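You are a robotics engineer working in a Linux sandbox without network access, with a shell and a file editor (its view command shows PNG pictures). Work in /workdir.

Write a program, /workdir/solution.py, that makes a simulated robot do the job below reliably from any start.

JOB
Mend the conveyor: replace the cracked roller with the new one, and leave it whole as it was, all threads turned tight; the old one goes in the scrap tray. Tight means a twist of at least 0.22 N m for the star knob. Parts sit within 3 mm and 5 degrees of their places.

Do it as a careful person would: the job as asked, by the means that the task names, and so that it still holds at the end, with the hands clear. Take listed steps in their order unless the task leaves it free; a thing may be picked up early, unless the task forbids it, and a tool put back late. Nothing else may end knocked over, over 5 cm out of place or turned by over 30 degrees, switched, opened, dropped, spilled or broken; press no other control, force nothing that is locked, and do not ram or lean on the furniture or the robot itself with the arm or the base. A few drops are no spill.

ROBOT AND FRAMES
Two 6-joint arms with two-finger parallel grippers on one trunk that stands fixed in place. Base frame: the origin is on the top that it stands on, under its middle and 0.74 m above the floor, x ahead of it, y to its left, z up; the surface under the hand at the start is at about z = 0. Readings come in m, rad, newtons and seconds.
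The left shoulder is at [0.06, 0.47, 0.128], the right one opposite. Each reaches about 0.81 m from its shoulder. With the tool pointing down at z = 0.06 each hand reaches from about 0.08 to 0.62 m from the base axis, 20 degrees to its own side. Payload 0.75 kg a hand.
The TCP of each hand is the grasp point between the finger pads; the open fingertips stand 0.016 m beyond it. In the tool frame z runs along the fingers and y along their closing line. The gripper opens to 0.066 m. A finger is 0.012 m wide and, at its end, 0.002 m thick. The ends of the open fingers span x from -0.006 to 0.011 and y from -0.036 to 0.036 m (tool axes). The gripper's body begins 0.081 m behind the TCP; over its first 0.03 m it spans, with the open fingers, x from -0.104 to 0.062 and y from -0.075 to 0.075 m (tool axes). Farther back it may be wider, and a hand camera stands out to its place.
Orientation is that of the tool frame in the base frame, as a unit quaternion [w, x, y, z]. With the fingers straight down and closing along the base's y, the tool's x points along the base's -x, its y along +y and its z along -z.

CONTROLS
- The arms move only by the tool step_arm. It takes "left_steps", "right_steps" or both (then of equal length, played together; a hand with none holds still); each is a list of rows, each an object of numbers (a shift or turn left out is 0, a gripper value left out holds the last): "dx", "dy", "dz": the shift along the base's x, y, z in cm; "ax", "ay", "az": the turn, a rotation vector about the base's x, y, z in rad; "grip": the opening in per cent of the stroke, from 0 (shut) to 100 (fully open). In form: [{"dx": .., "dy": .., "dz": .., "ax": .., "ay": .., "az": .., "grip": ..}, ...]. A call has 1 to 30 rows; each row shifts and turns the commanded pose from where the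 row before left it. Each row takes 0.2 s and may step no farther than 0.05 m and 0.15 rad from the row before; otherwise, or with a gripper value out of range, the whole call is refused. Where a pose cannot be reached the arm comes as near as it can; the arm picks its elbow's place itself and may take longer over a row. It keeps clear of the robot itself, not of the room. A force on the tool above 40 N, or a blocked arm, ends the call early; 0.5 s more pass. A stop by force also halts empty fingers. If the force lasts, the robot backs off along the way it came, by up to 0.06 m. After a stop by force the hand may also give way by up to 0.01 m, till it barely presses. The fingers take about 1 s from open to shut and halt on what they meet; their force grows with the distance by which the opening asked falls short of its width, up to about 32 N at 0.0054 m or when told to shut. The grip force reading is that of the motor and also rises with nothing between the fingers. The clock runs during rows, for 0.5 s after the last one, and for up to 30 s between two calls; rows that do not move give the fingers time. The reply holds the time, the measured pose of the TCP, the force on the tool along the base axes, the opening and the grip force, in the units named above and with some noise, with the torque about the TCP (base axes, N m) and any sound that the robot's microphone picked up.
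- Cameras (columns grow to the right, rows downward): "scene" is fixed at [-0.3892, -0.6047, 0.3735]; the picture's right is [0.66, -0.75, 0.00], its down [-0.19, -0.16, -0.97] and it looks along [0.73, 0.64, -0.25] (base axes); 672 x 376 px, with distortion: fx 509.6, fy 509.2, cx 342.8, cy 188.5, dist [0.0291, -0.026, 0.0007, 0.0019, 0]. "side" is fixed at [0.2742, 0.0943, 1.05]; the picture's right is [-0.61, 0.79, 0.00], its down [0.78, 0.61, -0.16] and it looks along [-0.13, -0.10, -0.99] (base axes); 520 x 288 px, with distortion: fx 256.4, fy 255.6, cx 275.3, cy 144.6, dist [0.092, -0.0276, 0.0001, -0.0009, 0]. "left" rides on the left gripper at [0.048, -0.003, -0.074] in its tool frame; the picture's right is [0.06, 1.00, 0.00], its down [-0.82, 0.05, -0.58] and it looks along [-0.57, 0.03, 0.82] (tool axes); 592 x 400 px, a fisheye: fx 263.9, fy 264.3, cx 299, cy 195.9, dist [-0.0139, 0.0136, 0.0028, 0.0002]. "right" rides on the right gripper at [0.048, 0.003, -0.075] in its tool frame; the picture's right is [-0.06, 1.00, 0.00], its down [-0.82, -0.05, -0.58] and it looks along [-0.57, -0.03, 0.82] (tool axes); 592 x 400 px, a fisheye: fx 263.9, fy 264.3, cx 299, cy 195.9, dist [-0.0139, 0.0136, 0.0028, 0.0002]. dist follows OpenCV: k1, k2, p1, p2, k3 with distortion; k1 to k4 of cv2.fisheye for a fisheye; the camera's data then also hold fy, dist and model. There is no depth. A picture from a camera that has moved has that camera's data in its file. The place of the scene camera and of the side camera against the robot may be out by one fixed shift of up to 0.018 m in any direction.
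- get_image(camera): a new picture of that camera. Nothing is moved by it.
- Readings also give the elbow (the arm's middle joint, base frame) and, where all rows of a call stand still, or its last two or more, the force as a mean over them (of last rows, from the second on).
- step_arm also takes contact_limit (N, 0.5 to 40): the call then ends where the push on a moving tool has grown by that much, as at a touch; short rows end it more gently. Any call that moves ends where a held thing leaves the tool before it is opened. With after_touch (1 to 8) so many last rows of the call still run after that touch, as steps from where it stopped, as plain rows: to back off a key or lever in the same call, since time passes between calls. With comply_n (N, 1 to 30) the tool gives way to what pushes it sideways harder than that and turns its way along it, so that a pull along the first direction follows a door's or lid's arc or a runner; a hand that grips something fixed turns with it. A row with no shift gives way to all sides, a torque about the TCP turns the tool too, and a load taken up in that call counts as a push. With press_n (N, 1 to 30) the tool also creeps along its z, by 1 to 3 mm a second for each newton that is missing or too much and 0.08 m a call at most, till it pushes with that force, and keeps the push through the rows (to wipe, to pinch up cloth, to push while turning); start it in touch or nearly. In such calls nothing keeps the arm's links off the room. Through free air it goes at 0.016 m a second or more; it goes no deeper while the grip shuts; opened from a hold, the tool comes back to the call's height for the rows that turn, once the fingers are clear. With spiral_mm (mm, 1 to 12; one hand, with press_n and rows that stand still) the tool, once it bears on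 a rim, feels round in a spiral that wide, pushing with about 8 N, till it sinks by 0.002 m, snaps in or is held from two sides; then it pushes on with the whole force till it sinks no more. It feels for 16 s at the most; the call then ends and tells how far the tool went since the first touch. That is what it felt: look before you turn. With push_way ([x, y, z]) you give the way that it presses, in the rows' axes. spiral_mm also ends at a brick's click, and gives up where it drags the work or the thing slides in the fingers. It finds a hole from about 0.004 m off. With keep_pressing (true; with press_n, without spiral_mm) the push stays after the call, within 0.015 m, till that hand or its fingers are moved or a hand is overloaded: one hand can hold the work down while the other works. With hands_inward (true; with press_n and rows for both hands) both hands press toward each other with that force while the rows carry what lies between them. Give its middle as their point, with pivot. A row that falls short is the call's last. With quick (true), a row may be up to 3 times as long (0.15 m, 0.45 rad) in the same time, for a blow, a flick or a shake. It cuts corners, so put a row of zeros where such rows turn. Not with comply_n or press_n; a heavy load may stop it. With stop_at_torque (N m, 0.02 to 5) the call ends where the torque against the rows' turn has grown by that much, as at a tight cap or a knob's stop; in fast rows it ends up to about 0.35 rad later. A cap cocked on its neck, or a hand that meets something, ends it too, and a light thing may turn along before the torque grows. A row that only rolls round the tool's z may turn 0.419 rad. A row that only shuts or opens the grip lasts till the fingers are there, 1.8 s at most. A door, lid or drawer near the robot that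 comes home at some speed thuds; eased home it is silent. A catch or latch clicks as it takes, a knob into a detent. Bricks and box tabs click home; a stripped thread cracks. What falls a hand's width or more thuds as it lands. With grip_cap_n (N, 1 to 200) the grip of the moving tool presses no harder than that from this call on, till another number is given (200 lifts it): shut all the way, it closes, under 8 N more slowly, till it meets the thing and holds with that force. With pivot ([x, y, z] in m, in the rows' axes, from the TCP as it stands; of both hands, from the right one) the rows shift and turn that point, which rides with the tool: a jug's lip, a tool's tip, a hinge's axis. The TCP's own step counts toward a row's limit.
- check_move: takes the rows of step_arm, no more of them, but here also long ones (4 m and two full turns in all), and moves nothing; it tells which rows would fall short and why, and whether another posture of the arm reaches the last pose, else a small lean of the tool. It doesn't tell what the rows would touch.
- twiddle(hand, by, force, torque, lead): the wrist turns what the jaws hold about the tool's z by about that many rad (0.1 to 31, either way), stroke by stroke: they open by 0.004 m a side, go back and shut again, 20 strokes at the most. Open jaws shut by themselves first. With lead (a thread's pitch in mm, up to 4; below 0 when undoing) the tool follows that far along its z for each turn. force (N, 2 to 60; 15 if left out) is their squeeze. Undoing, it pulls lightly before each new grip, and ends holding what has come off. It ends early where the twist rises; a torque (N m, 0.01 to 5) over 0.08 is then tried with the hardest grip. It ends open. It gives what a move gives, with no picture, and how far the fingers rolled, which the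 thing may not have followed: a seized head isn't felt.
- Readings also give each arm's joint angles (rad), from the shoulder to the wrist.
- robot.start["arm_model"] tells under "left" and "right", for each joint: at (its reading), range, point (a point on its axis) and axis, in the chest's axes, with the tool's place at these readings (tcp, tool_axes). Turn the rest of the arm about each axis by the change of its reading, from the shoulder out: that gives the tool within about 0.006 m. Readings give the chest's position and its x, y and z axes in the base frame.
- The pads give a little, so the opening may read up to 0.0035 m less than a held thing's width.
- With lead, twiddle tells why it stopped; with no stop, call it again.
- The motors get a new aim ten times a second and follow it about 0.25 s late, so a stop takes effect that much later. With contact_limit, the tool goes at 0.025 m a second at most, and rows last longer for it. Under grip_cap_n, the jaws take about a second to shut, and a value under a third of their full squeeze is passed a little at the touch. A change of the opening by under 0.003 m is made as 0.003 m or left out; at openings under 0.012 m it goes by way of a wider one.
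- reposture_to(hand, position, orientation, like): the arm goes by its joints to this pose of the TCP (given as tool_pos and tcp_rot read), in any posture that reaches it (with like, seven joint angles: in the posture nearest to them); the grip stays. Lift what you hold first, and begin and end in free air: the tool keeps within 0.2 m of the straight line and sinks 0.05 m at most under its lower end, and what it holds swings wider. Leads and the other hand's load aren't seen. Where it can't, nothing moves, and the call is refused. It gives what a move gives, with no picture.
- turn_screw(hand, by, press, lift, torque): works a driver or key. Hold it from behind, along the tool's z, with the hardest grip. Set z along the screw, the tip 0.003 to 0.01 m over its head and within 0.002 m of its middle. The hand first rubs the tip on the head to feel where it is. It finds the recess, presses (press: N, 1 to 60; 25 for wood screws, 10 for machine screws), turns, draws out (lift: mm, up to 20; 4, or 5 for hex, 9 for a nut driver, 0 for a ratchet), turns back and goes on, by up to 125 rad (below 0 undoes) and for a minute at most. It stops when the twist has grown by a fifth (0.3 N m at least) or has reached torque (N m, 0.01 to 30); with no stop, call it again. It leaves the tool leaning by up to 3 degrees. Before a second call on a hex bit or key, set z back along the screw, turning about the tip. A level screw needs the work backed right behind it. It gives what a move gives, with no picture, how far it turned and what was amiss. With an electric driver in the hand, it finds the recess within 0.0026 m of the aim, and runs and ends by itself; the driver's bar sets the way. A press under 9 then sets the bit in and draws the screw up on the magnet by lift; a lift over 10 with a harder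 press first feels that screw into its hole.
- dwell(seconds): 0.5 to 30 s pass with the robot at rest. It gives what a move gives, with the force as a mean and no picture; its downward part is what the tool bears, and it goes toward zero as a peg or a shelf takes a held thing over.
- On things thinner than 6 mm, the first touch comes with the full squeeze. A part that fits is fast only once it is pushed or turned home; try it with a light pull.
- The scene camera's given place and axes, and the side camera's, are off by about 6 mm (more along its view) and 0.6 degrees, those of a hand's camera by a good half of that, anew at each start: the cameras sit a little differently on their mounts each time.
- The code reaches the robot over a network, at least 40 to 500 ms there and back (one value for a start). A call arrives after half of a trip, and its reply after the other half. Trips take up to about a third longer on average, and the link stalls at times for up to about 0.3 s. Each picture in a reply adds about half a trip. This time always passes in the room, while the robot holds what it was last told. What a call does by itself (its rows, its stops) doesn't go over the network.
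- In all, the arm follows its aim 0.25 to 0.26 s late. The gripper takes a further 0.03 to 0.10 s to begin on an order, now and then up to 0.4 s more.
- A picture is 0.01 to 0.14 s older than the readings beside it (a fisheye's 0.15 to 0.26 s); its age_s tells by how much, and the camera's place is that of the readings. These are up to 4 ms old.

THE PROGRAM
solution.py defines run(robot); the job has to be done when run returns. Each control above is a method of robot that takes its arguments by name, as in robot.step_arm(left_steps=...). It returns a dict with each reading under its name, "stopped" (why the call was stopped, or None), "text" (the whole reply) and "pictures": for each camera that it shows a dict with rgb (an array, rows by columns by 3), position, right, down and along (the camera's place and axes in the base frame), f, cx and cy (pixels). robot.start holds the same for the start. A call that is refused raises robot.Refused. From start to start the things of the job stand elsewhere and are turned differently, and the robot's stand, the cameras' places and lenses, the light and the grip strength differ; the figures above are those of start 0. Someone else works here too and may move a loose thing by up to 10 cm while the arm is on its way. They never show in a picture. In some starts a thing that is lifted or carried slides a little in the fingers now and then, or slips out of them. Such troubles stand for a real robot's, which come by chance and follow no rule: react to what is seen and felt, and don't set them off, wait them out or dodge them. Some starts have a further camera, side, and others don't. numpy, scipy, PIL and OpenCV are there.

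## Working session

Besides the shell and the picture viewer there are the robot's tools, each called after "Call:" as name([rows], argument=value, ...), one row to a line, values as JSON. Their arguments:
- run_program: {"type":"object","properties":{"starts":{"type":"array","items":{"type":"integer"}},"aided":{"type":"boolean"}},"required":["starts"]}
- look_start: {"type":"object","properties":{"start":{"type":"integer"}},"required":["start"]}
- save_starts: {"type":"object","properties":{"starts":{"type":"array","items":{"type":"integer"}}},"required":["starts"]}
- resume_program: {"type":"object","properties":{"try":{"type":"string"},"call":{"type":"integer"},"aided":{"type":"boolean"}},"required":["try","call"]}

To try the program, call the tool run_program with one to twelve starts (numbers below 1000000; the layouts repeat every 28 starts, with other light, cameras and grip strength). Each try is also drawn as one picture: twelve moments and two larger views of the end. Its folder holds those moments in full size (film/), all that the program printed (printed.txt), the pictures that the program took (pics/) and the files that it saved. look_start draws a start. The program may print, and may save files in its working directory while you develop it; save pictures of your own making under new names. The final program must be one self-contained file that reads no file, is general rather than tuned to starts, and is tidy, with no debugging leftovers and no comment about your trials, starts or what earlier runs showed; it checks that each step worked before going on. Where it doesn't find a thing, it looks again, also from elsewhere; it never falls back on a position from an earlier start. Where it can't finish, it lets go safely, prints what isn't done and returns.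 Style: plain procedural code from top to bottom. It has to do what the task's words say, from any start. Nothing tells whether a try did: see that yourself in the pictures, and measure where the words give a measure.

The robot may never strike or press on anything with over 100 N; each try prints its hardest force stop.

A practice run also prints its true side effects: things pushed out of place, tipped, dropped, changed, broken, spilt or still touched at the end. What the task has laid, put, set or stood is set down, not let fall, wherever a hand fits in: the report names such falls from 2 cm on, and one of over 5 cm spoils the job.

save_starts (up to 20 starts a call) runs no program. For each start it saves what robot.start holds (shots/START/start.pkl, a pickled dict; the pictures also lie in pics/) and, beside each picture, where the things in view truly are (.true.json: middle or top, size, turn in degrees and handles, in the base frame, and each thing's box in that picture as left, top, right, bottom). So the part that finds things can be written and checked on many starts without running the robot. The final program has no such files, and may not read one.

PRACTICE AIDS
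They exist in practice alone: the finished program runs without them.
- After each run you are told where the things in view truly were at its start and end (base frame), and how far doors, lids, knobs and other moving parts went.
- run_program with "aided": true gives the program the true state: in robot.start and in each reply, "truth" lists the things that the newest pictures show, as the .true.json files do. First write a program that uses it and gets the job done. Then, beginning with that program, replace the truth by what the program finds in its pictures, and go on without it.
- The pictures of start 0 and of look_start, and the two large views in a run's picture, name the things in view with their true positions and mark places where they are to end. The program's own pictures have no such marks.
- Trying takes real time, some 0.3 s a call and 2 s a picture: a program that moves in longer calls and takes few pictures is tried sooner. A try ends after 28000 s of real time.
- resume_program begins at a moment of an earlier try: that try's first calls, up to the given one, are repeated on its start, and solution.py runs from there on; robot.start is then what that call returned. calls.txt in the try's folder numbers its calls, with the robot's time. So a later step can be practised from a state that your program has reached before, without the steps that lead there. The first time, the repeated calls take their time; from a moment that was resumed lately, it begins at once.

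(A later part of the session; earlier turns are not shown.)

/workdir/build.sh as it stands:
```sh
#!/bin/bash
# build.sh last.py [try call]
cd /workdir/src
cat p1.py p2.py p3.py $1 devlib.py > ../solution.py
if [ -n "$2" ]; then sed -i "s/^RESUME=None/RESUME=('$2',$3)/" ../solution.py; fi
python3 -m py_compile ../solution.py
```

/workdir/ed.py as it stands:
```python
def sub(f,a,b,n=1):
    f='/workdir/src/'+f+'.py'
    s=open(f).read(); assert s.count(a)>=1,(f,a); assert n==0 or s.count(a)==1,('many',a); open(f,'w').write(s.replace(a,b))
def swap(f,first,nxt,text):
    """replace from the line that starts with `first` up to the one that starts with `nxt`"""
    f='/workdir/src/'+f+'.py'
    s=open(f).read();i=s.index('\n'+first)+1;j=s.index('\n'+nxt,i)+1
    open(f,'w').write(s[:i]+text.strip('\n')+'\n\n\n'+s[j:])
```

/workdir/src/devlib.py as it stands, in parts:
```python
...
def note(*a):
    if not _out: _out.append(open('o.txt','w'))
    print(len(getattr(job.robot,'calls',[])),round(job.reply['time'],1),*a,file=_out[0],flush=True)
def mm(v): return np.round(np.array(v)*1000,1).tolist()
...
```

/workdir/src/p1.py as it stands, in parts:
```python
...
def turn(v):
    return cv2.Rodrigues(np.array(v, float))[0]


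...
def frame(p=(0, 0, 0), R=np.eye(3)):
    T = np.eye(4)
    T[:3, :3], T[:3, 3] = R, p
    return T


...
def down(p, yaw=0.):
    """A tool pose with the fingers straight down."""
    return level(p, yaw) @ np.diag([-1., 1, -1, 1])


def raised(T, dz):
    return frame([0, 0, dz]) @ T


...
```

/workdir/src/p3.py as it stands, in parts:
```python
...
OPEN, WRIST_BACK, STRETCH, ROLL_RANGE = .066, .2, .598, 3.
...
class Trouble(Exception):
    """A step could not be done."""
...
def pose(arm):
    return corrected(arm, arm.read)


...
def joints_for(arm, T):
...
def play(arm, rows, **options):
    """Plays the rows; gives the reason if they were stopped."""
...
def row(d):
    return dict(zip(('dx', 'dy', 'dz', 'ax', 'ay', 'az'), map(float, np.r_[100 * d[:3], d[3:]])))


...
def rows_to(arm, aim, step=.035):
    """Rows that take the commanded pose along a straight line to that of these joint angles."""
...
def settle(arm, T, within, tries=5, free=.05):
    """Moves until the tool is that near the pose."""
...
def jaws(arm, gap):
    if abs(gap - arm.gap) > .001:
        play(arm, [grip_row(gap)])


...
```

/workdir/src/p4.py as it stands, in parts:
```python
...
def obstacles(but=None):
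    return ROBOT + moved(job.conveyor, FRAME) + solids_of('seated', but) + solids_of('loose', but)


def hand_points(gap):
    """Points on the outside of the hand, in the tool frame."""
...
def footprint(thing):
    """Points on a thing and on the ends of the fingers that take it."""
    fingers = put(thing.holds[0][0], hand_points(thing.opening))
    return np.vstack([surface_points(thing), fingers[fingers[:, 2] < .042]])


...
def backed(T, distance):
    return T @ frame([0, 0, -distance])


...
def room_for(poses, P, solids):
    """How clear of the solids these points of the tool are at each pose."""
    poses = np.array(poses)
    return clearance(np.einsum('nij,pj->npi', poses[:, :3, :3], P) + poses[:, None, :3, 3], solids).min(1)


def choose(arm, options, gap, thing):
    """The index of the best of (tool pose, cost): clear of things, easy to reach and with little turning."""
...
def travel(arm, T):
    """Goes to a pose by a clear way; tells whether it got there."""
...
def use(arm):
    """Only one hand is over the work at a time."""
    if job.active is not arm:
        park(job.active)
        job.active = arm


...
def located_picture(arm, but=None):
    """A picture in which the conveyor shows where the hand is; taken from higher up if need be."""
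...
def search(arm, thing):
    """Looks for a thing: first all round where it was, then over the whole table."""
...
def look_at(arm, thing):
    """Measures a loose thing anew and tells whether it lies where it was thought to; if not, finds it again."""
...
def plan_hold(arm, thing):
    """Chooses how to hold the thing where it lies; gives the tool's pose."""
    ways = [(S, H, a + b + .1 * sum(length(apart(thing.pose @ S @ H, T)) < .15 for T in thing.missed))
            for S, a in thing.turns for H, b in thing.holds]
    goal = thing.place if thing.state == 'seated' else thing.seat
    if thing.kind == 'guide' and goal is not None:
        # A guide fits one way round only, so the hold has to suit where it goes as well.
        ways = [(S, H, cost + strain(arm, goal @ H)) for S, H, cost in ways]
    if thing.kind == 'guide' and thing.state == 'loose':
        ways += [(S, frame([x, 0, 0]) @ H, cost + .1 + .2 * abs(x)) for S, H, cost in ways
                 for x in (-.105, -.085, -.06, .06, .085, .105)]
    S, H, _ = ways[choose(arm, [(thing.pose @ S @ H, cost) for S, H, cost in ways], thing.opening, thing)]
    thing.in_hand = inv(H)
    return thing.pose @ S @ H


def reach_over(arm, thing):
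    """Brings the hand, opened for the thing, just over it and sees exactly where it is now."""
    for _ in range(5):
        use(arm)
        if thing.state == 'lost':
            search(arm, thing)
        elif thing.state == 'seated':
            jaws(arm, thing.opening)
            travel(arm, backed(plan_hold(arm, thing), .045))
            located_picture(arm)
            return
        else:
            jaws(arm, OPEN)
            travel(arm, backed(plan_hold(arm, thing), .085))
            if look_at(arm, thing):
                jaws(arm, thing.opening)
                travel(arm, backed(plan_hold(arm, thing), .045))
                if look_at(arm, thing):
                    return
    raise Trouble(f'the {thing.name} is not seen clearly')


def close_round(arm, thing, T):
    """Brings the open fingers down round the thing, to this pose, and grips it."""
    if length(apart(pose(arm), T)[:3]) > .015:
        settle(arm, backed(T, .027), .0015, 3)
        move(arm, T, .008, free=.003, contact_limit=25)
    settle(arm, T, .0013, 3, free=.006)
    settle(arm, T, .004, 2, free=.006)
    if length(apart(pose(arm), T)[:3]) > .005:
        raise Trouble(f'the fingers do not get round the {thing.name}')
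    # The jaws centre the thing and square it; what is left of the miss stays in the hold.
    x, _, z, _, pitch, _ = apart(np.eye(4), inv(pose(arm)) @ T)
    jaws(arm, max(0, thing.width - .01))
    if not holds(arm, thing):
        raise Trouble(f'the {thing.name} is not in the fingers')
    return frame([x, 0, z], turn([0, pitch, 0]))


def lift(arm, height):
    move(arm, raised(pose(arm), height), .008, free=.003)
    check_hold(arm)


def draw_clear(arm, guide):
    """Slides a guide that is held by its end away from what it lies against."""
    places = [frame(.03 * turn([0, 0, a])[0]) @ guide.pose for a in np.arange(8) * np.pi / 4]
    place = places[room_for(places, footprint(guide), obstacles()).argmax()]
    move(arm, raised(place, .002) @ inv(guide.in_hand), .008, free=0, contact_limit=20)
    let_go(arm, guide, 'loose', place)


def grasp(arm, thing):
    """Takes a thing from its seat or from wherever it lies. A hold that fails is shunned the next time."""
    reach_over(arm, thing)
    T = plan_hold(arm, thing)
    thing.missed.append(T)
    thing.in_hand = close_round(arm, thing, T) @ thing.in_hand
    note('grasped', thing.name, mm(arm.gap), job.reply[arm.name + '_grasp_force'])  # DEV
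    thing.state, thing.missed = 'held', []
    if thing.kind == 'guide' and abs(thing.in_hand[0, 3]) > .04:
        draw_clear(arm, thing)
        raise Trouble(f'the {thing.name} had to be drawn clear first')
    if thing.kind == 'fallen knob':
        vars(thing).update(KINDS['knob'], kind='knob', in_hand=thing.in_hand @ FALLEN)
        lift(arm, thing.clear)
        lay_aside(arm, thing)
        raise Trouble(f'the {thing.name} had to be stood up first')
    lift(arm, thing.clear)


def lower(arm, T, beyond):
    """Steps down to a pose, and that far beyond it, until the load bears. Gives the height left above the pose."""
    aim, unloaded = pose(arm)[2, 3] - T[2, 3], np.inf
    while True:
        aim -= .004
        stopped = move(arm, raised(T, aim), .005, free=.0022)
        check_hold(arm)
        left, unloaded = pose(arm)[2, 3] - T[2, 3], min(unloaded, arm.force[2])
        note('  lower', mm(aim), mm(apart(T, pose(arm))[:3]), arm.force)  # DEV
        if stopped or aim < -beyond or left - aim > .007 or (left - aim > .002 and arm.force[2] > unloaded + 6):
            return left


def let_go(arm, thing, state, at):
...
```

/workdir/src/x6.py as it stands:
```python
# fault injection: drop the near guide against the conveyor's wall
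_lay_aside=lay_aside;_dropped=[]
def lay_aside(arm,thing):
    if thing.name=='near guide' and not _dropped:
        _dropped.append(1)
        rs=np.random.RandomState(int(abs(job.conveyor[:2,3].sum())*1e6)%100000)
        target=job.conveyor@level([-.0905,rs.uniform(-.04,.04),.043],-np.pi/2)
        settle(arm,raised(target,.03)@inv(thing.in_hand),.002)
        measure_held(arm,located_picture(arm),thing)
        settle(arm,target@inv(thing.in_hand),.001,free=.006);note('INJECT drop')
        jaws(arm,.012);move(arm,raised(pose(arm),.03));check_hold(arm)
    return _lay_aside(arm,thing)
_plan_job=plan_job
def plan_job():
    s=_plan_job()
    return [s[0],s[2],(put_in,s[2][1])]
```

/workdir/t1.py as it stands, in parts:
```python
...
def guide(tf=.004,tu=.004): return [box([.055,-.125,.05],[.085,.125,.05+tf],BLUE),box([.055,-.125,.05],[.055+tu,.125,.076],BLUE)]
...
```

```bash
cd /workdir && for s in 122 16 5 21 12; do echo == $s; awk '/INJECT/{f=1} f' runs/029_start$s/o.txt | grep -vE "lower|locate|spot|  settle" | cut -c1-170 | head -34; done
```

```text
== 122
98 197.6 INJECT drop
100 200.0 TROUBLE the near guide has left the fingers
100 200.0 ===== take_off near guide
103 205.0 choose 4 of 9 cost 0.006 room 93.3 stretch 487.6 lean [0.0, 0.0]
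104 206.1 travel right cost 0.0 [[193.5, -57.8, 161.4], [193.0, -71.3, 170.0]]
106 209.7 ===== put_in near guide
106 209.7 choose 1 of 14 cost 0.584 room -13.4 stretch 444.3 lean [0.0, 0.0]
107 211.9 travel right cost 0.0 [[192.7, -70.0, 171.6], [190.5, -60.3, 114.0]]
109 215.5 look near guide 0.93 [1.5, -0.7, -0.2] [-0.1, 2.3, -0.1] True
110 217.8 choose 1 of 14 cost 0.635 room -14.8 stretch 444.3 lean [0.0, 0.0]
111 218.8 travel right cost 0.2 [[190.6, -59.5, 111.7], [192.0, -61.0, 105.0]]
114 221.3 look near guide 0.89 [-0.7, -0.3, -0.3] [-0.4, 2.9, 0.1] True
114 221.3 choose 1 of 14 cost 0.608 room -14.1 stretch 442.3 lean [0.0, 0.0]
117 226.2 STOP stopped in row 2 (right hand): the force on the tool passed its limit at 43 N (the readings are from after the [-0.4 -1.9  1.9] -0.01
118 227.2 TROUBLE the right hand has met something
118 227.2 ===== put_in near guide
121 232.2 choose 1 of 14 cost 0.708 room -14.1 stretch 442.3 lean [0.0, 0.0]
122 233.3 travel right cost 0.0 [[189.3, -61.5, 109.4], [191.4, -61.4, 113.5]]
123 233.3 look near guide 0.92 [0.3, 0.2, -0.2] [0.1, 2.4, 0.0] True
124 235.6 choose 1 of 14 cost 0.722 room -14.5 stretch 443.9 lean [0.0, 0.0]
125 236.7 travel right cost 0.2 [[190.8, -61.7, 105.4], [191.7, -61.1, 105.0]]
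127 238.1 look near guide 0.83 [-0.8, -0.5, -0.2] [0.1, 1.9, -0.2] True
127 238.1 choose 1 of 14 cost 0.694 room -13.8 stretch 442.1 lean [0.0, 0.0]
128 240.5 STOP stopped in row 3 (right hand): the force on the tool passed its limit at 49 N (the readings are from after the [-0.9 -2.  -0.3] -0.02
129 241.6 TROUBLE the right hand has met something
129 241.6 ===== put_in near guide
132 246.6 choose 7 of 14 cost 0.769 room -13.4 stretch 327.0 lean [0.0, 0.0]
133 247.6 travel right cost 0.0 [[190.2, -62.9, 116.4], [192.1, -190.7, 113.1]]
135 253.7 look near guide 0.98 [-2.4, -1.1, -0.1] [1.4, 0.4, -0.2] True
136 256.1 choose 7 of 14 cost 0.776 room -13.8 stretch 322.8 lean [0.0, 0.0]
137 257.1 travel right cost 0.0 [[195.7, -193.0, 115.0], [189.3, -191.8, 90.0]]
140 259.7 look near guide 0.98 [0.8, 1.0, -0.1] [-0.5, 0.8, 0.0] False
140 259.7 choose 0 of 14 cost 0.8 room -14.7 stretch 417.4 lean [0.0, 0.0]
141 261.8 STOP stopped in row 3 (right hand): the force on the tool passed its limit at 40 N (the readings are from after the [-1.4 -0.4  4.8] -0.01
== 16
85 187.2 INJECT drop
87 189.7 TROUBLE the near guide has left the fingers
87 189.7 ===== take_off near guide
90 194.9 choose 4 of 9 cost 0.006 room 53.2 stretch 497.1 lean [0.0, 0.0]
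91 196.1 travel right cost 0.0 [[95.0, -21.8, 158.6], [94.6, -34.2, 170.0]]
93 199.8 ===== put_in near guide
93 199.8 choose 8 of 14 cost 0.162 room 1.9 stretch 562.7 lean [0.0, 0.0]
94 202.1 travel right cost 0.0 [[94.6, -36.0, 169.8], [90.9, 83.5, 114.0]]
96 205.6 look near guide 0.99 [-1.0, -1.6, -0.0] [-0.7, 0.3, 0.3] True
97 208.1 choose 8 of 14 cost 0.168 room 0.4 stretch 560.2 lean [0.0, 0.0]
98 209.2 travel right cost 0.0 [[93.4, 84.3, 113.4], [89.3, 81.9, 90.0]]
101 211.7 look near guide 0.95 [0.6, -0.9, 0.0] [-0.0, -0.1, 0.2] False
101 211.7 choose 8 of 14 cost 0.185 room -0.4 stretch 559.4 lean [0.0, 0.0]
104 217.7 grasped near guide 3.2 32.4
105 219.6 STOP stopped in row 3 (right hand): the force on the tool changed by as much as was asked; the commanded pose now l [ 0.7 -4.9 -2. ] 0.02
108 224.2 TROUBLE the near guide had to be drawn clear first
108 224.2 ===== put_in near guide
111 229.4 choose 11 of 14 cost 0.135 room 3.4 stretch 377.1 lean [0.0, 0.0]
112 230.6 travel right cost 0.6 [[88.6, 76.5, 150.0], [66.5, -105.1, 150.0]]
116 236.3 look near guide 0.79 [20.7, -0.5, 0.0] [-0.3, -0.2, -0.5] True
116 236.3 choose 1 of 14 cost 0.494 room -11.2 stretch 431.7 lean [0.0, 0.0]
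117 238.7 travel right cost 0.0 [[63.0, -103.5, 112.8], [88.0, -45.6, 114.0]]
119 240.2 look near guide 0.83 [-0.4, -0.0, -0.0] [-0.2, 0.1, -0.3] True
120 243.0 choose 1 of 14 cost 0.485 room -11.0 stretch 432.4 lean [0.0, 0.0]
121 244.2 travel right cost 0.2 [[91.6, -45.6, 113.1], [87.7, -45.6, 105.0]]
124 246.8 look near guide 0.78 [-0.2, -0.0, 0.0] [-0.3, -0.1, 0.2] True
124 246.8 choose 1 of 14 cost 0.472 room -10.7 stretch 432.5 lean [0.0, 0.0]
127 251.8 STOP stopped in row 2 (right hand): the force on the tool passed its limit at 50 N (the readings are from after the [-0.6  1.7  5.7] -0.01
128 252.9 TROUBLE the right hand has met something
128 252.9 ===== put_in near guide
131 258.1 choose 1 of 14 cost 0.572 room -10.7 stretch 432.5 lean [0.0, 0.0]
132 259.2 travel right cost 0.0 [[82.3, -41.3, 114.6], [87.4, -45.7, 114.0]]
135 261.8 look near guide 0.83 [0.3, -0.0, 0.0] [-0.0, -0.1, -0.2] True
136 264.6 choose 1 of 14 cost 0.588 room -11.1 stretch 432.6 lean [0.0, 0.0]
== 5
89 160.6 INJECT drop
91 162.7 TROUBLE the near guide has left the fingers
91 162.7 ===== take_off near guide
94 166.9 choose 4 of 9 cost 0.006 room 87.6 stretch 400.4 lean [0.0, 0.0]
95 167.7 travel right cost 0.0 [[80.4, -142.7, 158.9], [80.2, -153.2, 170.0]]
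97 171.1 ===== put_in near guide
97 171.1 choose 1 of 14 cost 0.433 room -9.5 stretch 344.0 lean [0.0, 0.0]
98 172.7 travel right cost 0.0 [[80.3, -153.2, 170.5], [70.4, -140.7, 114.0]]
100 176.1 look near guide 1.0 [3.1, -2.3, 0.1] [-0.0, -1.3, -1.0] True
101 177.8 choose 13 of 14 cost 0.509 room -8.2 stretch 246.0 lean [0.0, 0.0]
102 178.6 travel right cost 0.0 [[70.1, -141.1, 110.9], [77.4, -247.9, 90.0]]
105 181.2 look near guide 0.96 [-2.3, 1.6, 0.1] [0.1, -1.0, -0.6] False
105 181.2 choose 1 of 14 cost 0.452 room -10.2 stretch 343.5 lean [0.0, 0.0]
106 183.1 STOP stopped in row 5 (right hand): the force on the tool passed its limit at 40 N (the readings are from after the [0.  0.8 5.1] -0.04
107 183.8 TROUBLE the right hand has met something
107 183.8 ===== put_in near guide
110 187.9 choose 1 of 14 cost 0.552 room -10.2 stretch 343.5 lean [0.0, 0.0]
111 188.7 travel right cost 0.0 [[67.5, -214.5, 116.1], [71.5, -141.4, 114.0]]
113 190.1 look near guide 1.0 [2.1, -1.7, 0.1] [0.1, -1.2, 0.6] True
114 192.2 choose 13 of 14 cost 0.61 room -8.2 stretch 246.5 lean [0.0, 0.0]
115 193.0 travel right cost 0.0 [[69.3, -139.1, 111.7], [77.2, -248.0, 90.0]]
118 195.6 look near guide 0.93 [-2.6, 1.4, 0.1] [0.2, -1.3, -0.5] False
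118 195.6 choose 1 of 14 cost 0.532 room -9.7 stretch 343.9 lean [0.0, 0.0]
119 197.5 STOP stopped in row 6 (right hand): the force on the tool passed its limit at 44 N (the readings are from after the [0.2 1.3 5. ] -0.04
120 198.2 TROUBLE the right hand has met something
120 198.2 ===== put_in near guide
123 202.3 choose 1 of 14 cost 0.632 room -9.7 stretch 343.9 lean [0.0, 0.0]
124 203.1 travel right cost 0.0 [[68.6, -208.6, 116.8], [70.9, -141.8, 114.0]]
126 204.5 look near guide 1.0 [2.9, -1.3, 0.1] [0.0, -1.0, 0.4] True
127 206.2 choose 13 of 14 cost 0.711 room -8.2 stretch 246.0 lean [0.0, 0.0]
128 207.0 travel right cost 0.0 [[68.0, -139.9, 112.9], [77.3, -248.0, 90.0]]
131 209.5 look near guide 0.98 [-2.3, 1.4, 0.1] [0.2, -1.2, -0.5] False
131 209.5 choose 1 of 14 cost 0.654 room -10.2 stretch 343.4 lean [0.0, 0.0]
132 211.2 STOP stopped in row 4 (right hand): the force on the tool passed its limit at 40 N (the readings are from after the [-0.4  0.8  3.8] -0.04
== 21
84 159.8 INJECT drop
86 162.6 TROUBLE the near guide has left the fingers
86 162.6 ===== take_off near guide
89 166.9 choose 4 of 9 cost 0.006 room 84.1 stretch 431.9 lean [0.0, 0.0]
90 167.8 travel right cost 0.0 [[85.8, -96.4, 153.0], [84.8, -110.3, 170.0]]
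92 171.2 ===== put_in near guide
92 171.2 choose 1 of 14 cost 0.643 room -14.9 stretch 380.0 lean [0.0, 0.0]
93 172.9 travel right cost 0.0 [[84.3, -112.0, 171.9], [83.0, -100.7, 114.0]]
95 176.3 look near guide 1.0 [1.1, 1.0, 0.0] [-0.0, -0.1, -0.5] True
96 178.1 choose 1 of 14 cost 0.587 room -13.6 stretch 381.5 lean [0.0, 0.0]
97 178.9 travel right cost 0.2 [[81.5, -100.4, 115.1], [84.2, -99.7, 105.0]]
100 181.0 look near guide 1.0 [-0.7, 0.1, 0.0] [-0.1, -0.1, 0.0] True
100 181.0 choose 1 of 14 cost 0.615 room -14.3 stretch 382.1 lean [0.0, 0.0]
102 183.7 STOP stopped in row 2 (right hand): the force on the tool passed its limit at 44 N (the readings are from after the [0.  2.5 0.8] -0.01
103 184.4 TROUBLE the right hand has met something
103 184.4 ===== put_in near guide
106 188.6 choose 1 of 14 cost 0.715 room -14.3 stretch 382.1 lean [0.0, 0.0]
107 189.5 travel right cost 0.0 [[79.3, -98.6, 109.9], [83.5, -99.6, 114.0]]
109 190.5 look near guide 1.0 [0.8, -0.1, 0.0] [0.1, -0.0, -0.0] True
110 192.3 choose 1 of 14 cost 0.685 room -13.5 stretch 381.8 lean [0.0, 0.0]
111 193.1 travel right cost 0.2 [[85.2, -98.1, 111.6], [84.2, -99.7, 105.0]]
114 195.2 look near guide 1.0 [-0.7, -0.2, 0.0] [-0.3, -0.2, 0.2] True
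114 195.2 choose 1 of 14 cost 0.715 room -14.3 stretch 381.9 lean [0.0, 0.0]
116 197.8 STOP stopped in row 2 (right hand): the force on the tool passed its limit at 48 N (the readings are from after the [0.2 1.  0.7] -0.02
117 198.7 TROUBLE the right hand has met something
117 198.7 ===== put_in near guide
120 202.9 choose 1 of 14 cost 0.815 room -14.3 stretch 381.9 lean [0.0, 0.0]
121 203.7 travel right cost 0.0 [[79.2, -97.0, 112.9], [83.5, -99.9, 114.0]]
123 204.7 look near guide 1.0 [0.6, 0.4, 0.0] [0.1, -0.1, -0.3] True
124 206.5 choose 1 of 14 cost 0.79 room -13.7 stretch 382.3 lean [0.0, 0.0]
125 207.4 travel right cost 0.2 [[85.2, -96.9, 110.2], [84.1, -99.5, 105.0]]
128 209.4 look near guide 1.0 [-0.6, -0.0, 0.0] [0.0, -0.1, 0.1] True
128 209.4 choose 1 of 14 cost 0.816 room -14.3 stretch 382.8 lean [0.0, 0.0]
130 212.0 STOP stopped in row 2 (right hand): the force on the tool passed its limit at 47 N (the readings are from after the [-0.7  1.3  1.5] 0.01
== 12
86 159.8 INJECT drop
88 162.3 TROUBLE the near guide has left the fingers
88 162.3 ===== take_off near guide
91 166.4 choose 4 of 9 cost 0.006 room 88.8 stretch 476.1 lean [0.0, 0.0]
92 167.4 travel right cost 0.0 [[236.3, -93.3, 158.1], [235.4, -107.3, 170.0]]
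94 171.0 ===== put_in near guide
94 171.0 choose 8 of 14 cost 0.401 room -5.7 stretch 523.3 lean [0.0, 0.0]
95 172.5 travel right cost 0.0 [[235.1, -107.9, 170.0], [228.2, 10.2, 114.0]]
97 175.9 look near guide 0.96 [1.8, -0.3, -0.1] [0.5, 0.6, -1.1] True
98 177.6 choose 8 of 14 cost 0.423 room -6.4 stretch 524.2 lean [0.0, 0.0]
99 178.4 travel right cost 0.0 [[225.4, 11.8, 112.0], [232.3, 10.0, 90.0]]
102 180.3 look near guide 1.0 [-0.8, 0.2, -0.0] [0.5, 0.4, -0.5] False
102 180.3 choose 8 of 14 cost 0.425 room -6.4 stretch 524.4 lean [0.0, 0.0]
109 188.7 TROUBLE the fingers do not get round the near guide
109 188.7 ===== put_in near guide
112 193.0 choose 8 of 14 cost 0.525 room -6.4 stretch 524.4 lean [0.0, 0.0]
113 193.8 travel right cost 0.0 [[236.4, 4.5, 90.0], [232.5, 10.2, 114.0]]
117 196.8 look near guide 1.0 [0.8, 0.4, -0.0] [0.4, 0.5, 0.7] True
118 198.5 choose 8 of 14 cost 0.498 room -5.7 stretch 525.2 lean [0.0, 0.0]
119 199.3 travel right cost 0.0 [[238.2, 9.7, 111.8], [232.0, 10.5, 90.0]]
122 201.2 look near guide 1.0 [-0.7, -1.2, -0.1] [0.6, 0.6, -0.7] False
122 201.2 choose 8 of 14 cost 0.558 room -7.3 stretch 524.4 lean [0.0, 0.0]
132 212.8 STOP stopped in row 1 (right hand): the force on the tool passed its limit at 45 N (the readings are from after the [-0.5 -0.5  0.4] 0.01
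133 213.7 grasped near guide 7.0 2.7
134 215.3 STOP stopped in row 4 (right hand): the force on the tool changed by as much as was asked; the commanded pose now l [-1.3 -2.2  0. ] -0.01
137 219.2 TROUBLE the near guide had to be drawn clear first
137 219.2 ===== put_in near guide
140 223.5 choose 1 of 14 cost 0.007 room 9.7 stretch 418.2 lean [0.0, 0.0]
141 224.3 travel right cost 0.0 [[235.4, -7.4, 121.3], [202.2, -95.7, 114.0]]
144 227.3 look near guide 0 [0.0, 0.0, 0.0] [0.0, 0.0, 0.0] True
144 227.3 choose 8 of 14 cost 0.423 room -6.4 stretch 525.8 lean [0.0, 0.0]
145 229.5 travel right cost 0.0 [[205.4, -96.2, 110.6], [236.6, 10.0, 114.0]]
147 231.3 look near guide 0.84 [-1.2, 0.4, -0.1] [0.5, 0.6, 0.1] True
148 233.3 choose 8 of 14 cost 0.404 room -5.9 stretch 527.1 lean [0.0, 0.0]
```

```bash
cd /workdir && cat ed.py && python3 - <<'EOF'
import re,glob
rows=[]
for f in sorted(glob.glob('runs/028_*/o.txt')+glob.glob('runs/025_*/o.txt')):
    last=None;step=None
    for l in open(f):
        if '=====' in l: step=l.split('=====')[1].strip()
        if ' choose ' in l: last=l
        if ' grasped ' in l and step.startswith('put'):
            rows.append((step,float(re.search(r'room (\S+)',last).group(1)),f))
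import collections
d=collections.defaultdict(list)
for s,r,f in rows: d[s].append(r)
for s in d: print(s,sorted(d[s])[:10])
EOF
```

```text
def sub(f,a,b,n=1):
    f='/workdir/src/'+f+'.py'
    s=open(f).read(); assert s.count(a)>=1,(f,a); assert n==0 or s.count(a)==1,('many',a); open(f,'w').write(s.replace(a,b))
def swap(f,first,nxt,text):
    """replace from the line that starts with `first` up to the one that starts with `nxt`"""
    f='/workdir/src/'+f+'.py'
    s=open(f).read();i=s.index('\n'+first)+1;j=s.index('\n'+nxt,i)+1
    open(f,'w').write(s[:i]+text.strip('\n')+'\n\n\n'+s[j:])
put_in new roller [2.0, 3.1, 3.7, 4.8, 6.4, 7.3, 7.5, 7.6, 9.6, 10.0]
put_in far guide [-0.3, 2.5, 2.9, 5.3, 5.4, 5.5, 6.6, 8.8, 10.6, 16.3]
put_in near guide [-0.9, 1.2, 2.7, 3.0, 3.7, 3.9, 4.1, 4.8, 6.9, 7.6]
put_on far knob [9.5, 16.6, 21.1, 21.8, 24.6, 25.0, 25.5, 25.7, 26.3, 28.8]
put_on near knob [22.9, 25.4, 28.4, 30.2, 33.3, 33.4, 36.1, 36.2, 36.6, 64.8]
```

```bash
cd /workdir && python3 - <<'EOF'
from ed import *
sub('p4','''    if thing.kind == 'guide' and thing.state == 'loose':
        ways += [(S, frame([x, 0, 0]) @ H, cost + .1 + .2 * abs(x)) for S, H, cost in ways
                 for x in (-.105, -.085, -.06, .06, .085, .105)]
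''','')
sub('p4','''    if thing.kind == 'guide' and abs(thing.in_hand[0, 3]) > .04:
        draw_clear(arm, thing)
        raise Trouble(f'the {thing.name} had to be drawn clear first')
''','')
swap('p4','def draw_clear','def grasp','')
sub('p4','\n\n\n\n\ndef grasp','\n\n\ndef grasp') if '\n\n\n\n\ndef grasp' in open('src/p4.py').read() else None
swap('p4','def reach_over','def close_round','''
def draw_clear(arm, guide):
    """Slides a guide away from what it lies against, with the shut fingertips pressed on its flange."""
    jaws(arm, 0)
    touches = [(guide.pose @ frame([x, -.017, .004], turn([lean, 0, 0])) @ down([0, 0, .017], a), .02 * lean + .1 * abs(x))
               for x in (-.05, -.015, .015, .05) for lean in (0, .2, .35) for a in np.arange(4) * np.pi / 2]
    T = touches[choose(arm, touches, 0, guide)][0]
    shifts = [frame(.035 * turn([0, 0, a])[0]) for a in np.arange(12) * np.pi / 6]
    shift = shifts[room_for([S @ guide.pose for S in shifts], footprint(guide), obstacles(guide)).argmax()]
    travel(arm, raised(T, .07))
    settle(arm, raised(T, .01), .002)
    lower(arm, T, .004)
    rows = rows_to(arm, arm.aim + joints_for(arm, shift @ pose(arm)) - arm.q, .004)
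    play(arm, [row(np.zeros(6))] * 3 + rows, press_n=6, push_way=[0, 0, -1])
    note('drawn', mm(shift[:3, 3]), mm(pose(arm)[:3, 3] - T[:3, 3]), arm.force)  # DEV
    guide.pose = shift @ guide.pose
    lift(arm, .06)


def reach_over(arm, thing):
    """Brings the hand, opened for the thing, just over it and sees exactly where it is now."""
    for _ in range(6):
        use(arm)
        if thing.state == 'lost':
            search(arm, thing)
        elif thing.state == 'seated':
            jaws(arm, thing.opening)
            travel(arm, backed(plan_hold(arm, thing), .045))
            located_picture(arm)
            return
        else:
            jaws(arm, OPEN)
            travel(arm, backed(plan_hold(arm, thing), .085))
            if not look_at(arm, thing):
                continue
            T = plan_hold(arm, thing)
            if thing.kind == 'guide' and room_for([T], hand_points(thing.opening), obstacles(thing))[0] < -.002:
                draw_clear(arm, thing)
                continue
            jaws(arm, thing.opening)
            travel(arm, backed(T, .045))
            if look_at(arm, thing):
                return
    raise Trouble(f'the {thing.name} is not seen clearly')
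''')
EOF
grep -n -B4 "^def grasp" src/p4.py; ./build.sh "p4.py x6.py"
```

```text
533-    check_hold(arm)
534-
535-
536-
537:def grasp(arm, thing):
```

Call:
run_program(starts=[122,16,5,21], aided=true)

```text
start 122: the program ran to its end; ended at 282 s after 155 calls; force stops 0; side effects: none; picture: runs/030_start122/film.png
truly, at the start (base frame, m): yellow roller middle [0.28, 0.02, 0.046], turned -90.0 degrees; yellow roller middle [0.28, -0.04, 0.046], turned -90.0 degrees; new roller middle [0.43, -0.138, 0.016], turned -180.0 degrees; yellow roller middle [0.28, -0.16, 0.046], turned -90.0 degrees; side guide middle [0.35, -0.07, 0.063], turned -90.0 degrees; side guide middle [0.21, -0.07, 0.063], turned 90.0 degrees; star knob middle [0.352, -0.071, 0.075], turned -90.0 degrees; star knob middle [0.208, -0.071, 0.075], turned -90.0 degrees; cracked roller middle [0.28, -0.1, 0.046], turned -90.0 degrees; scrap top [0.343, 0.256, 0.004], turned -99.0 degrees; leaflet middle [0.59, -0.107, 0.133], turned -87.0 degrees; scrap tray middle [0.343, 0.256, 0.018], turned -99.0 degrees
truly, at the end (base frame, m): yellow roller middle [0.28, 0.02, 0.046], turned -90.0 degrees; yellow roller middle [0.28, -0.04, 0.046], turned -90.0 degrees; new roller middle [0.43, -0.138, 0.016], turned -180.0 degrees; yellow roller middle [0.28, -0.16, 0.046], turned -90.0 degrees; side guide middle [0.35, -0.07, 0.063], turned -90.0 degrees; side guide middle [0.21, -0.07, 0.063], turned 90.0 degrees; star knob middle [0.352, -0.071, 0.075], turned -90.0 degrees; star knob middle [-0.002, -0.198, 0.021], turned -8.0 degrees; cracked roller middle [0.28, -0.1, 0.046], turned -90.0 degrees; scrap top [0.343, 0.256, 0.004], turned -99.0 degrees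; scrap tray middle [0.343, 0.256, 0.018], turned -99.0 degrees; leaflet middle [0.59, -0.107, 0.133], turned -87.0 degrees
The conveyor is mended.
real 408 cpu 28 pics 17

start 16: the program ran to its end; ended at 815 s after 418 calls; force stops 1, the hardest at 42 N; side effects: none; picture: runs/030_start16/film.png
truly, at the start (base frame, m): yellow roller middle [0.18, 0.02, 0.046], turned -90.0 degrees; yellow roller middle [0.18, -0.04, 0.046], turned -90.0 degrees; new roller middle [0.21, -0.415, 0.016], turned -120.0 degrees; yellow roller middle [0.18, -0.16, 0.046], turned -90.0 degrees; side guide middle [0.25, -0.07, 0.063], turned -90.0 degrees; side guide middle [0.11, -0.07, 0.063], turned 90.0 degrees; star knob middle [0.252, -0.071, 0.075], turned -90.0 degrees; star knob middle [0.108, -0.071, 0.075], turned -90.0 degrees; cracked roller middle [0.18, -0.1, 0.046], turned -90.0 degrees; scrap top [0.168, 0.19, 0.004], turned -91.0 degrees; leaflet middle [0.452, -0.081, 0.133], turned -88.0 degrees; scrap tray middle [0.168, 0.19, 0.018], turned -91.0 degrees
truly, at the end (base frame, m): yellow roller middle [0.18, 0.02, 0.046], turned -90.0 degrees; yellow roller middle [0.18, -0.04, 0.046], turned -90.0 degrees; new roller middle [0.21, -0.415, 0.016], turned -120.0 degrees; yellow roller middle [0.181, -0.16, 0.045], turned -90.0 degrees; side guide middle [0.25, -0.07, 0.063], turned -90.0 degrees; side guide middle [0.11, -0.07, 0.063], turned 90.0 degrees; star knob middle [0.252, -0.071, 0.075], turned -90.0 degrees; star knob middle [-0.111, -0.195, 0.021], turned -32.0 degrees; cracked roller middle [0.18, -0.1, 0.046], turned -90.0 degrees; scrap top [0.168, 0.19, 0.004], turned -91.0 degrees; scrap tray middle [0.168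, 0.19, 0.018], turned -91.0 degrees; leaflet middle [0.452, -0.081, 0.133], turned -88.0 degrees
The conveyor is mended.
real 1085 cpu 85 pics 38

start 5: the program ran to its end; ended at 568 s after 320 calls; force stops 0; side effects: none; picture: runs/030_start5/film.png
truly, at the start (base frame, m): yellow roller middle [0.18, -0.03, 0.046], turned -90.0 degrees; yellow roller middle [0.18, -0.09, 0.046], turned -90.0 degrees; new roller middle [0.201, -0.29, 0.016], turned -90.0 degrees; yellow roller middle [0.18, -0.21, 0.046], turned -90.0 degrees; side guide middle [0.25, -0.12, 0.063], turned -90.0 degrees; side guide middle [0.11, -0.12, 0.063], turned 90.0 degrees; star knob middle [0.252, -0.121, 0.075], turned -90.0 degrees; star knob middle [0.108, -0.121, 0.075], turned -90.0 degrees; cracked roller middle [0.18, -0.15, 0.046], turned -90.0 degrees; scrap top [0.242, 0.165, 0.004], turned -100.0 degrees; leaflet middle [0.43, -0.23, 0.133], turned -91.0 degrees; scrap tray middle [0.242, 0.165, 0.018], turned -100.0 degrees
truly, at the end (base frame, m): yellow roller middle [0.18, -0.03, 0.046], turned -90.0 degrees; yellow roller middle [0.18, -0.09, 0.046], turned -90.0 degrees; new roller middle [0.201, -0.29, 0.016], turned -90.0 degrees; yellow roller middle [0.18, -0.21, 0.046], turned -90.0 degrees; side guide middle [0.25, -0.12, 0.063], turned -90.0 degrees; side guide middle [0.11, -0.12, 0.063], turned 90.0 degrees; star knob middle [0.252, -0.121, 0.075], turned -90.0 degrees; star knob middle [-0.109, -0.193, 0.021], turned -27.0 degrees; cracked roller middle [0.18, -0.15, 0.046], turned -90.0 degrees; scrap top [0.242, 0.165, 0.004], turned -100.0 degrees; leaflet middle [0.43, -0.23, 0.133], turned -91.0 degrees; scrap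 tray middle [0.242, 0.165, 0.018], turned -100.0 degrees
The conveyor is mended.
real 778 cpu 64 pics 56

start 21: the program ran to its end; ended at 1478 s after 828 calls; force stops 0; side effects: none; picture: runs/030_start21/film.png
truly, at the start (base frame, m): yellow roller middle [0.18, -0.03, 0.046], turned -90.0 degrees; yellow roller middle [0.18, -0.09, 0.046], turned -90.0 degrees; new roller middle [0.132, -0.273, 0.016], turned -107.0 degrees; yellow roller middle [0.18, -0.21, 0.046], turned -90.0 degrees; side guide middle [0.25, -0.12, 0.063], turned -90.0 degrees; side guide middle [0.11, -0.12, 0.063], turned 90.0 degrees; star knob middle [0.252, -0.121, 0.075], turned -90.0 degrees; star knob middle [0.108, -0.121, 0.075], turned -90.0 degrees; cracked roller middle [0.18, -0.15, 0.046], turned -90.0 degrees; scrap top [0.269, 0.1, 0.004], turned -93.0 degrees; leaflet middle [0.471, -0.157, 0.133], turned -94.0 degrees
truly, at the end (base frame, m): yellow roller middle [0.181, -0.03, 0.045], turned -90.0 degrees; yellow roller middle [0.181, -0.09, 0.045], turned -90.0 degrees; new roller middle [0.132, -0.273, 0.016], turned -107.0 degrees; yellow roller middle [0.181, -0.21, 0.045], turned -90.0 degrees; side guide middle [0.25, -0.12, 0.063], turned -90.0 degrees; side guide middle [0.022, -0.229, 0.013], turned 90.0 degrees; star knob middle [0.252, -0.121, 0.075], turned -90.0 degrees; star knob middle [-0.106, -0.188, 0.021], turned -25.0 degrees; cracked roller middle [0.18, -0.15, 0.046], turned -90.0 degrees; scrap top [0.269, 0.1, 0.004], turned -93.0 degrees; leaflet middle [0.471, -0.157, 0.133], turned -94.0 degrees; scrap tray middle [0.269, 0.1, 0.018], turned -93.0 degrees
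Given up: the near guide does not go into its seat. Not done: put in near guide
real 1857 cpu 103 pics 77
```

```bash
cd /workdir && for s in 122 16 5 21; do echo == $s; awk '/INJECT/{f=1} f' runs/030_start$s/o.txt | grep -E "drawn|TROUBLE|STOP|home|grasped|held|look |check|PLACE" | cut -c1-150 | head -30; done
```

```text
== 122
93 188.9 TROUBLE the near guide has left the fingers
102 204.4 look near guide 0.85 [0.6, -0.9, -0.3] [-0.3, 3.0, 0.0] True
111 220.5 STOP  [3.8 3.8 8.2] 0.04
112 221.5 drawn [-35.0, -0.0, 0.0] [-21.4, 1.1, 0.7] [0.1 2.8 0.1]
118 229.7 look near guide 0.97 [14.8, 1.6, 0.0] [0.1, -0.1, 0.7] True
123 236.1 look near guide 0.98 [0.7, -0.4, 0.1] [-0.6, -0.9, -0.1] True
129 245.2 grasped near guide 3.3 32.9
135 252.8 held near guide 92 0.97 [-1.5, 0.1, 2.0] [0.0, -0.1, 0.1] is [11.2, 0.1, 31.3]
137 255.0 held near guide 93 0.98 [-0.1, -0.0, 0.1] [0.0, 0.0, 0.0] is [11.1, 0.1, 31.4]
148 269.4 home near guide -1.0 [0.0, -0.0, -1.0]
152 274.6 check near guide 0.96 [0.2, 0.2, -0.4] [0.2, -0.1, 0.0]
== 16
85 184.8 TROUBLE the near guide has left the fingers
94 200.7 look near guide 0.86 [1.0, -1.5, 0.0] [0.0, -0.1, 0.3] True
104 217.2 STOP  [ 1.5 -6.4  9. ] 0.01
105 218.3 drawn [-17.5, 30.3, 0.0] [-2.0, 9.6, 1.8] [-0.2 -1.2  0.7]
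112 229.9 look near guide 0.64 [-6.5, -2.8, -0.3] [-4.3, 0.5, 179.8] True
127 257.9 STOP  [-2.6 -8.3  6.3] 0.01
128 259.0 drawn [-0.0, 35.0, 0.0] [-2.5, 34.1, -1.1] [-1.1  3.4  5.4]
135 271.9 look near guide 0.57 [1.7, 0.3, -0.3] [0.4, -3.0, -3.7] True
141 280.0 look near guide 0.54 [23.4, -2.2, -0.0] [-0.4, -0.9, -179.5] False
147 291.4 look near guide 0.89 [0.7, 0.0, 0.0] [-0.1, -0.1, -0.2] True
156 310.0 STOP  [ 0.6 -8.9  6.9] 0.04
157 311.1 drawn [-17.5, 30.3, 0.0] [-9.0, 28.2, -0.4] [-0.1 -1.9 -1.2]
163 321.9 look near guide 0.94 [9.0, -3.8, 0.0] [-0.2, -0.4, -0.1] True
172 338.1 STOP  [1.5 8.2 6.2] 0.05
173 339.2 drawn [-17.5, -30.3, 0.0] [-5.5, -19.6, -0.3] [-0.3 -3.8 -0.6]
180 354.4 look near guide 0.93 [13.2, 10.6, 0.0] [0.6, -0.1, 0.3] True
180 354.4 TROUBLE the near guide is not seen clearly
186 363.0 look near guide 0.94 [0.5, 0.6, 0.0] [-0.0, -0.1, 0.1] True
196 380.9 STOP  [1.2 6.4 6.5] -0.02
197 382.0 drawn [-17.5, -30.3, 0.0] [-0.3, -1.0, 1.3] [-0.2 -4.6 -0.4]
204 398.5 look near guide 0.79 [-9.7, 0.8, -0.2] [-3.5, -0.1, 179.9] True
211 417.4 STOP stopped in row 2 (right hand): the force on the tool passed its limit at 42 N (the readings are from after the [0.  0.  1.5] 0.02
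212 418.4 TROUBLE the right hand has met something
220 436.8 look near guide 0.74 [22.9, -2.0, 0.0] [0.5, -0.1, -179.9] True
225 449.1 look near guide 0.77 [-1.2, 0.1, -0.0] [0.1, 0.1, -0.0] True
237 469.2 STOP  [ 0.7 -5.9  4.7] -0.03
238 470.3 drawn [-0.0, 35.0, 0.0] [-0.0, 1.1, 1.3] [ 0.   0.8 -1.2]
245 482.1 look near guide 0.88 [3.6, -0.2, 0.0] [0.6, -0.1, 0.1] True
256 502.9 STOP  [ 1.  -9.3  7.4] 0.03
257 504.0 drawn [-17.5, 30.3, 0.0] [-8.5, 29.6, -2.0] [-0.6 -0.7  0.6]
== 5
91 161.1 TROUBLE the near guide has left the fingers
101 175.2 look near guide 0.87 [30.7, 1.0, -0.1] [1.0, -0.1, 179.3] True
104 182.1 look near guide 0.74 [-24.3, 0.7, 0.1] [-1.9, -1.0, -180.0] True
108 190.2 look near guide 0.79 [24.3, 0.5, -0.1] [0.9, 0.1, 180.0] True
111 197.3 look near guide 0.74 [-24.4, -0.9, 0.2] [-2.5, -0.4, -179.9] True
115 205.4 look near guide 0.81 [24.0, 0.6, -0.1] [0.9, 0.2, 180.0] True
118 212.5 look near guide 0.74 [-24.2, -0.4, 0.2] [-3.4, -0.7, -179.9] True
118 212.5 TROUBLE the near guide is not seen clearly
124 223.1 look near guide 0.81 [24.6, 0.6, -0.1] [1.2, -0.1, 179.8] True
127 230.1 look near guide 0.74 [-24.5, -0.5, 0.3] [-4.2, -1.0, -179.8] True
131 238.0 look near guide 0.81 [23.3, 0.5, -0.1] [1.0, 0.0, 179.8] True
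134 245.1 look near guide 0.75 [-23.2, -1.1, 0.2] [-2.7, -0.7, -179.9] True
138 253.1 look near guide 0.8 [24.1, 0.5, -0.1] [1.0, -0.0, 179.9] True
141 260.3 look near guide 0.74 [-24.1, -0.4, 0.3] [-4.3, -0.8, -179.8] True
141 260.3 TROUBLE the near guide is not seen clearly
147 271.1 look near guide 0.78 [24.6, 0.6, -0.0] [0.7, 0.1, 179.8] True
150 278.2 look near guide 0.75 [-24.3, -1.3, 0.2] [-2.3, -0.6, -179.8] True
154 286.2 look near guide 0.79 [24.3, 0.6, -0.1] [0.9, 0.1, 179.9] True
157 293.3 look near guide 0.74 [-24.6, -0.0, 0.3] [-4.3, -0.9, -179.9] True
161 301.2 look near guide 0.79 [24.7, 0.6, -0.0] [0.4, 0.2, 179.9] True
164 308.2 look near guide 0.74 [-24.4, -0.7, 0.2] [-3.6, -0.9, -179.9] True
164 308.2 TROUBLE the near guide is not seen clearly
170 319.0 look near guide 0.79 [24.3, 0.6, -0.0] [0.5, -0.3, 179.8] True
173 326.1 look near guide 0.74 [-24.4, -1.0, 0.2] [-3.4, -0.9, -179.9] True
177 334.2 look near guide 0.8 [24.2, 0.5, -0.0] [0.2, -0.0, 179.9] True
180 341.2 look near guide 0.73 [-24.5, -0.7, 0.3] [-5.1, -1.0, -179.7] True
184 349.3 look near guide 0.8 [24.7, 0.6, -0.0] [0.1, -0.2, 179.9] True
187 356.3 look near guide 0.73 [-25.0, -0.5, 0.5] [-6.9, -0.9, -179.8] True
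187 356.3 TROUBLE the near guide is not seen clearly
193 367.1 look near guide 0.83 [25.0, 0.1, 0.0] [-0.1, -0.2, 179.9] True
== 21
85 160.9 TROUBLE the near guide has left the fingers
94 174.7 look near guide 0.91 [1.2, 1.0, 0.0] [0.2, -0.2, -0.6] True
103 187.6 STOP  [ 0.6 -5.   4. ] 0.05
104 188.4 drawn [-17.5, 30.3, 0.0] [-8.5, 22.8, -1.1] [-0.8  1.2  2.8]
110 195.7 look near guide 1.0 [10.7, -8.9, 0.0] [0.4, -0.2, -0.5] True
118 207.7 STOP  [1.7 5.8 7.3] 0.06
119 208.5 drawn [-17.5, -30.3, 0.0] [-13.1, -26.7, 0.2] [0.5 0.6 1.1]
124 214.7 look near guide 0.95 [7.0, 9.1, 0.1] [0.3, -0.4, -0.2] True
132 226.4 STOP  [ 0.7 -6.6  6.7] 0.05
133 227.2 drawn [-0.0, 35.0, 0.0] [-0.1, 31.0, -0.6] [ 1.3  1.3 -0.6]
139 234.4 look near guide 0.96 [-0.8, -6.0, -0.0] [0.2, 0.1, -0.3] True
147 246.4 STOP  [ 0.8 -7.4  8.8] -0.03
148 247.2 drawn [-0.0, 35.0, 0.0] [0.2, 30.2, 0.2] [0.9 0.7 0.4]
155 261.4 look near guide 0.91 [0.8, -9.2, 0.0] [0.1, -0.1, -0.5] True
166 281.3 STOP  [-0.2 -7.3  6.6] 0.0
167 282.1 drawn [-0.0, 35.0, 0.0] [0.1, 30.9, -0.5] [0.5 1.6 0.5]
174 296.5 look near guide 0.94 [-0.1, -7.1, 0.0] [0.3, -0.1, -1.0] True
185 317.4 STOP  [ 0.1 -6.9  9.7] -0.02
186 318.2 drawn [-0.0, 35.0, 0.0] [0.1, 8.8, -0.0] [-0.1  1.5  0.7]
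187 320.8 TROUBLE the near guide is not seen clearly
195 334.7 look near guide 0.66 [1.3, -0.0, -0.0] [0.6, -0.0, -0.4] True
206 359.1 STOP  [-1.6 -8.8  6.4] -0.02
207 360.0 drawn [17.5, 30.3, 0.0] [9.5, 30.8, 1.0] [-0.2  4.2 -0.6]
212 368.6 look near guide 0.75 [-11.4, 0.5, -0.1] [-0.6, 0.4, -1.1] False
217 374.0 look near guide 0.52 [1.0, -0.1, -0.0] [0.1, 0.2, 0.0] False
223 382.2 look near guide 0.65 [24.9, -1.8, -0.0] [-0.6, 0.8, -179.7] False
228 387.4 look near guide 0.6 [-0.7, 0.1, -0.0] [0.4, 0.3, -0.1] False
233 392.7 look near guide 0.55 [0.3, -0.0, -0.0] [0.2, 0.2, -0.2] False
236 397.7 grasped near guide 3.2 33.0
241 414.1 held near guide 55 0.6 [-2.9, 0.1, -0.4] [0.0, -4.5, 0.1] is [9.0, 0.1, 28.0]
```

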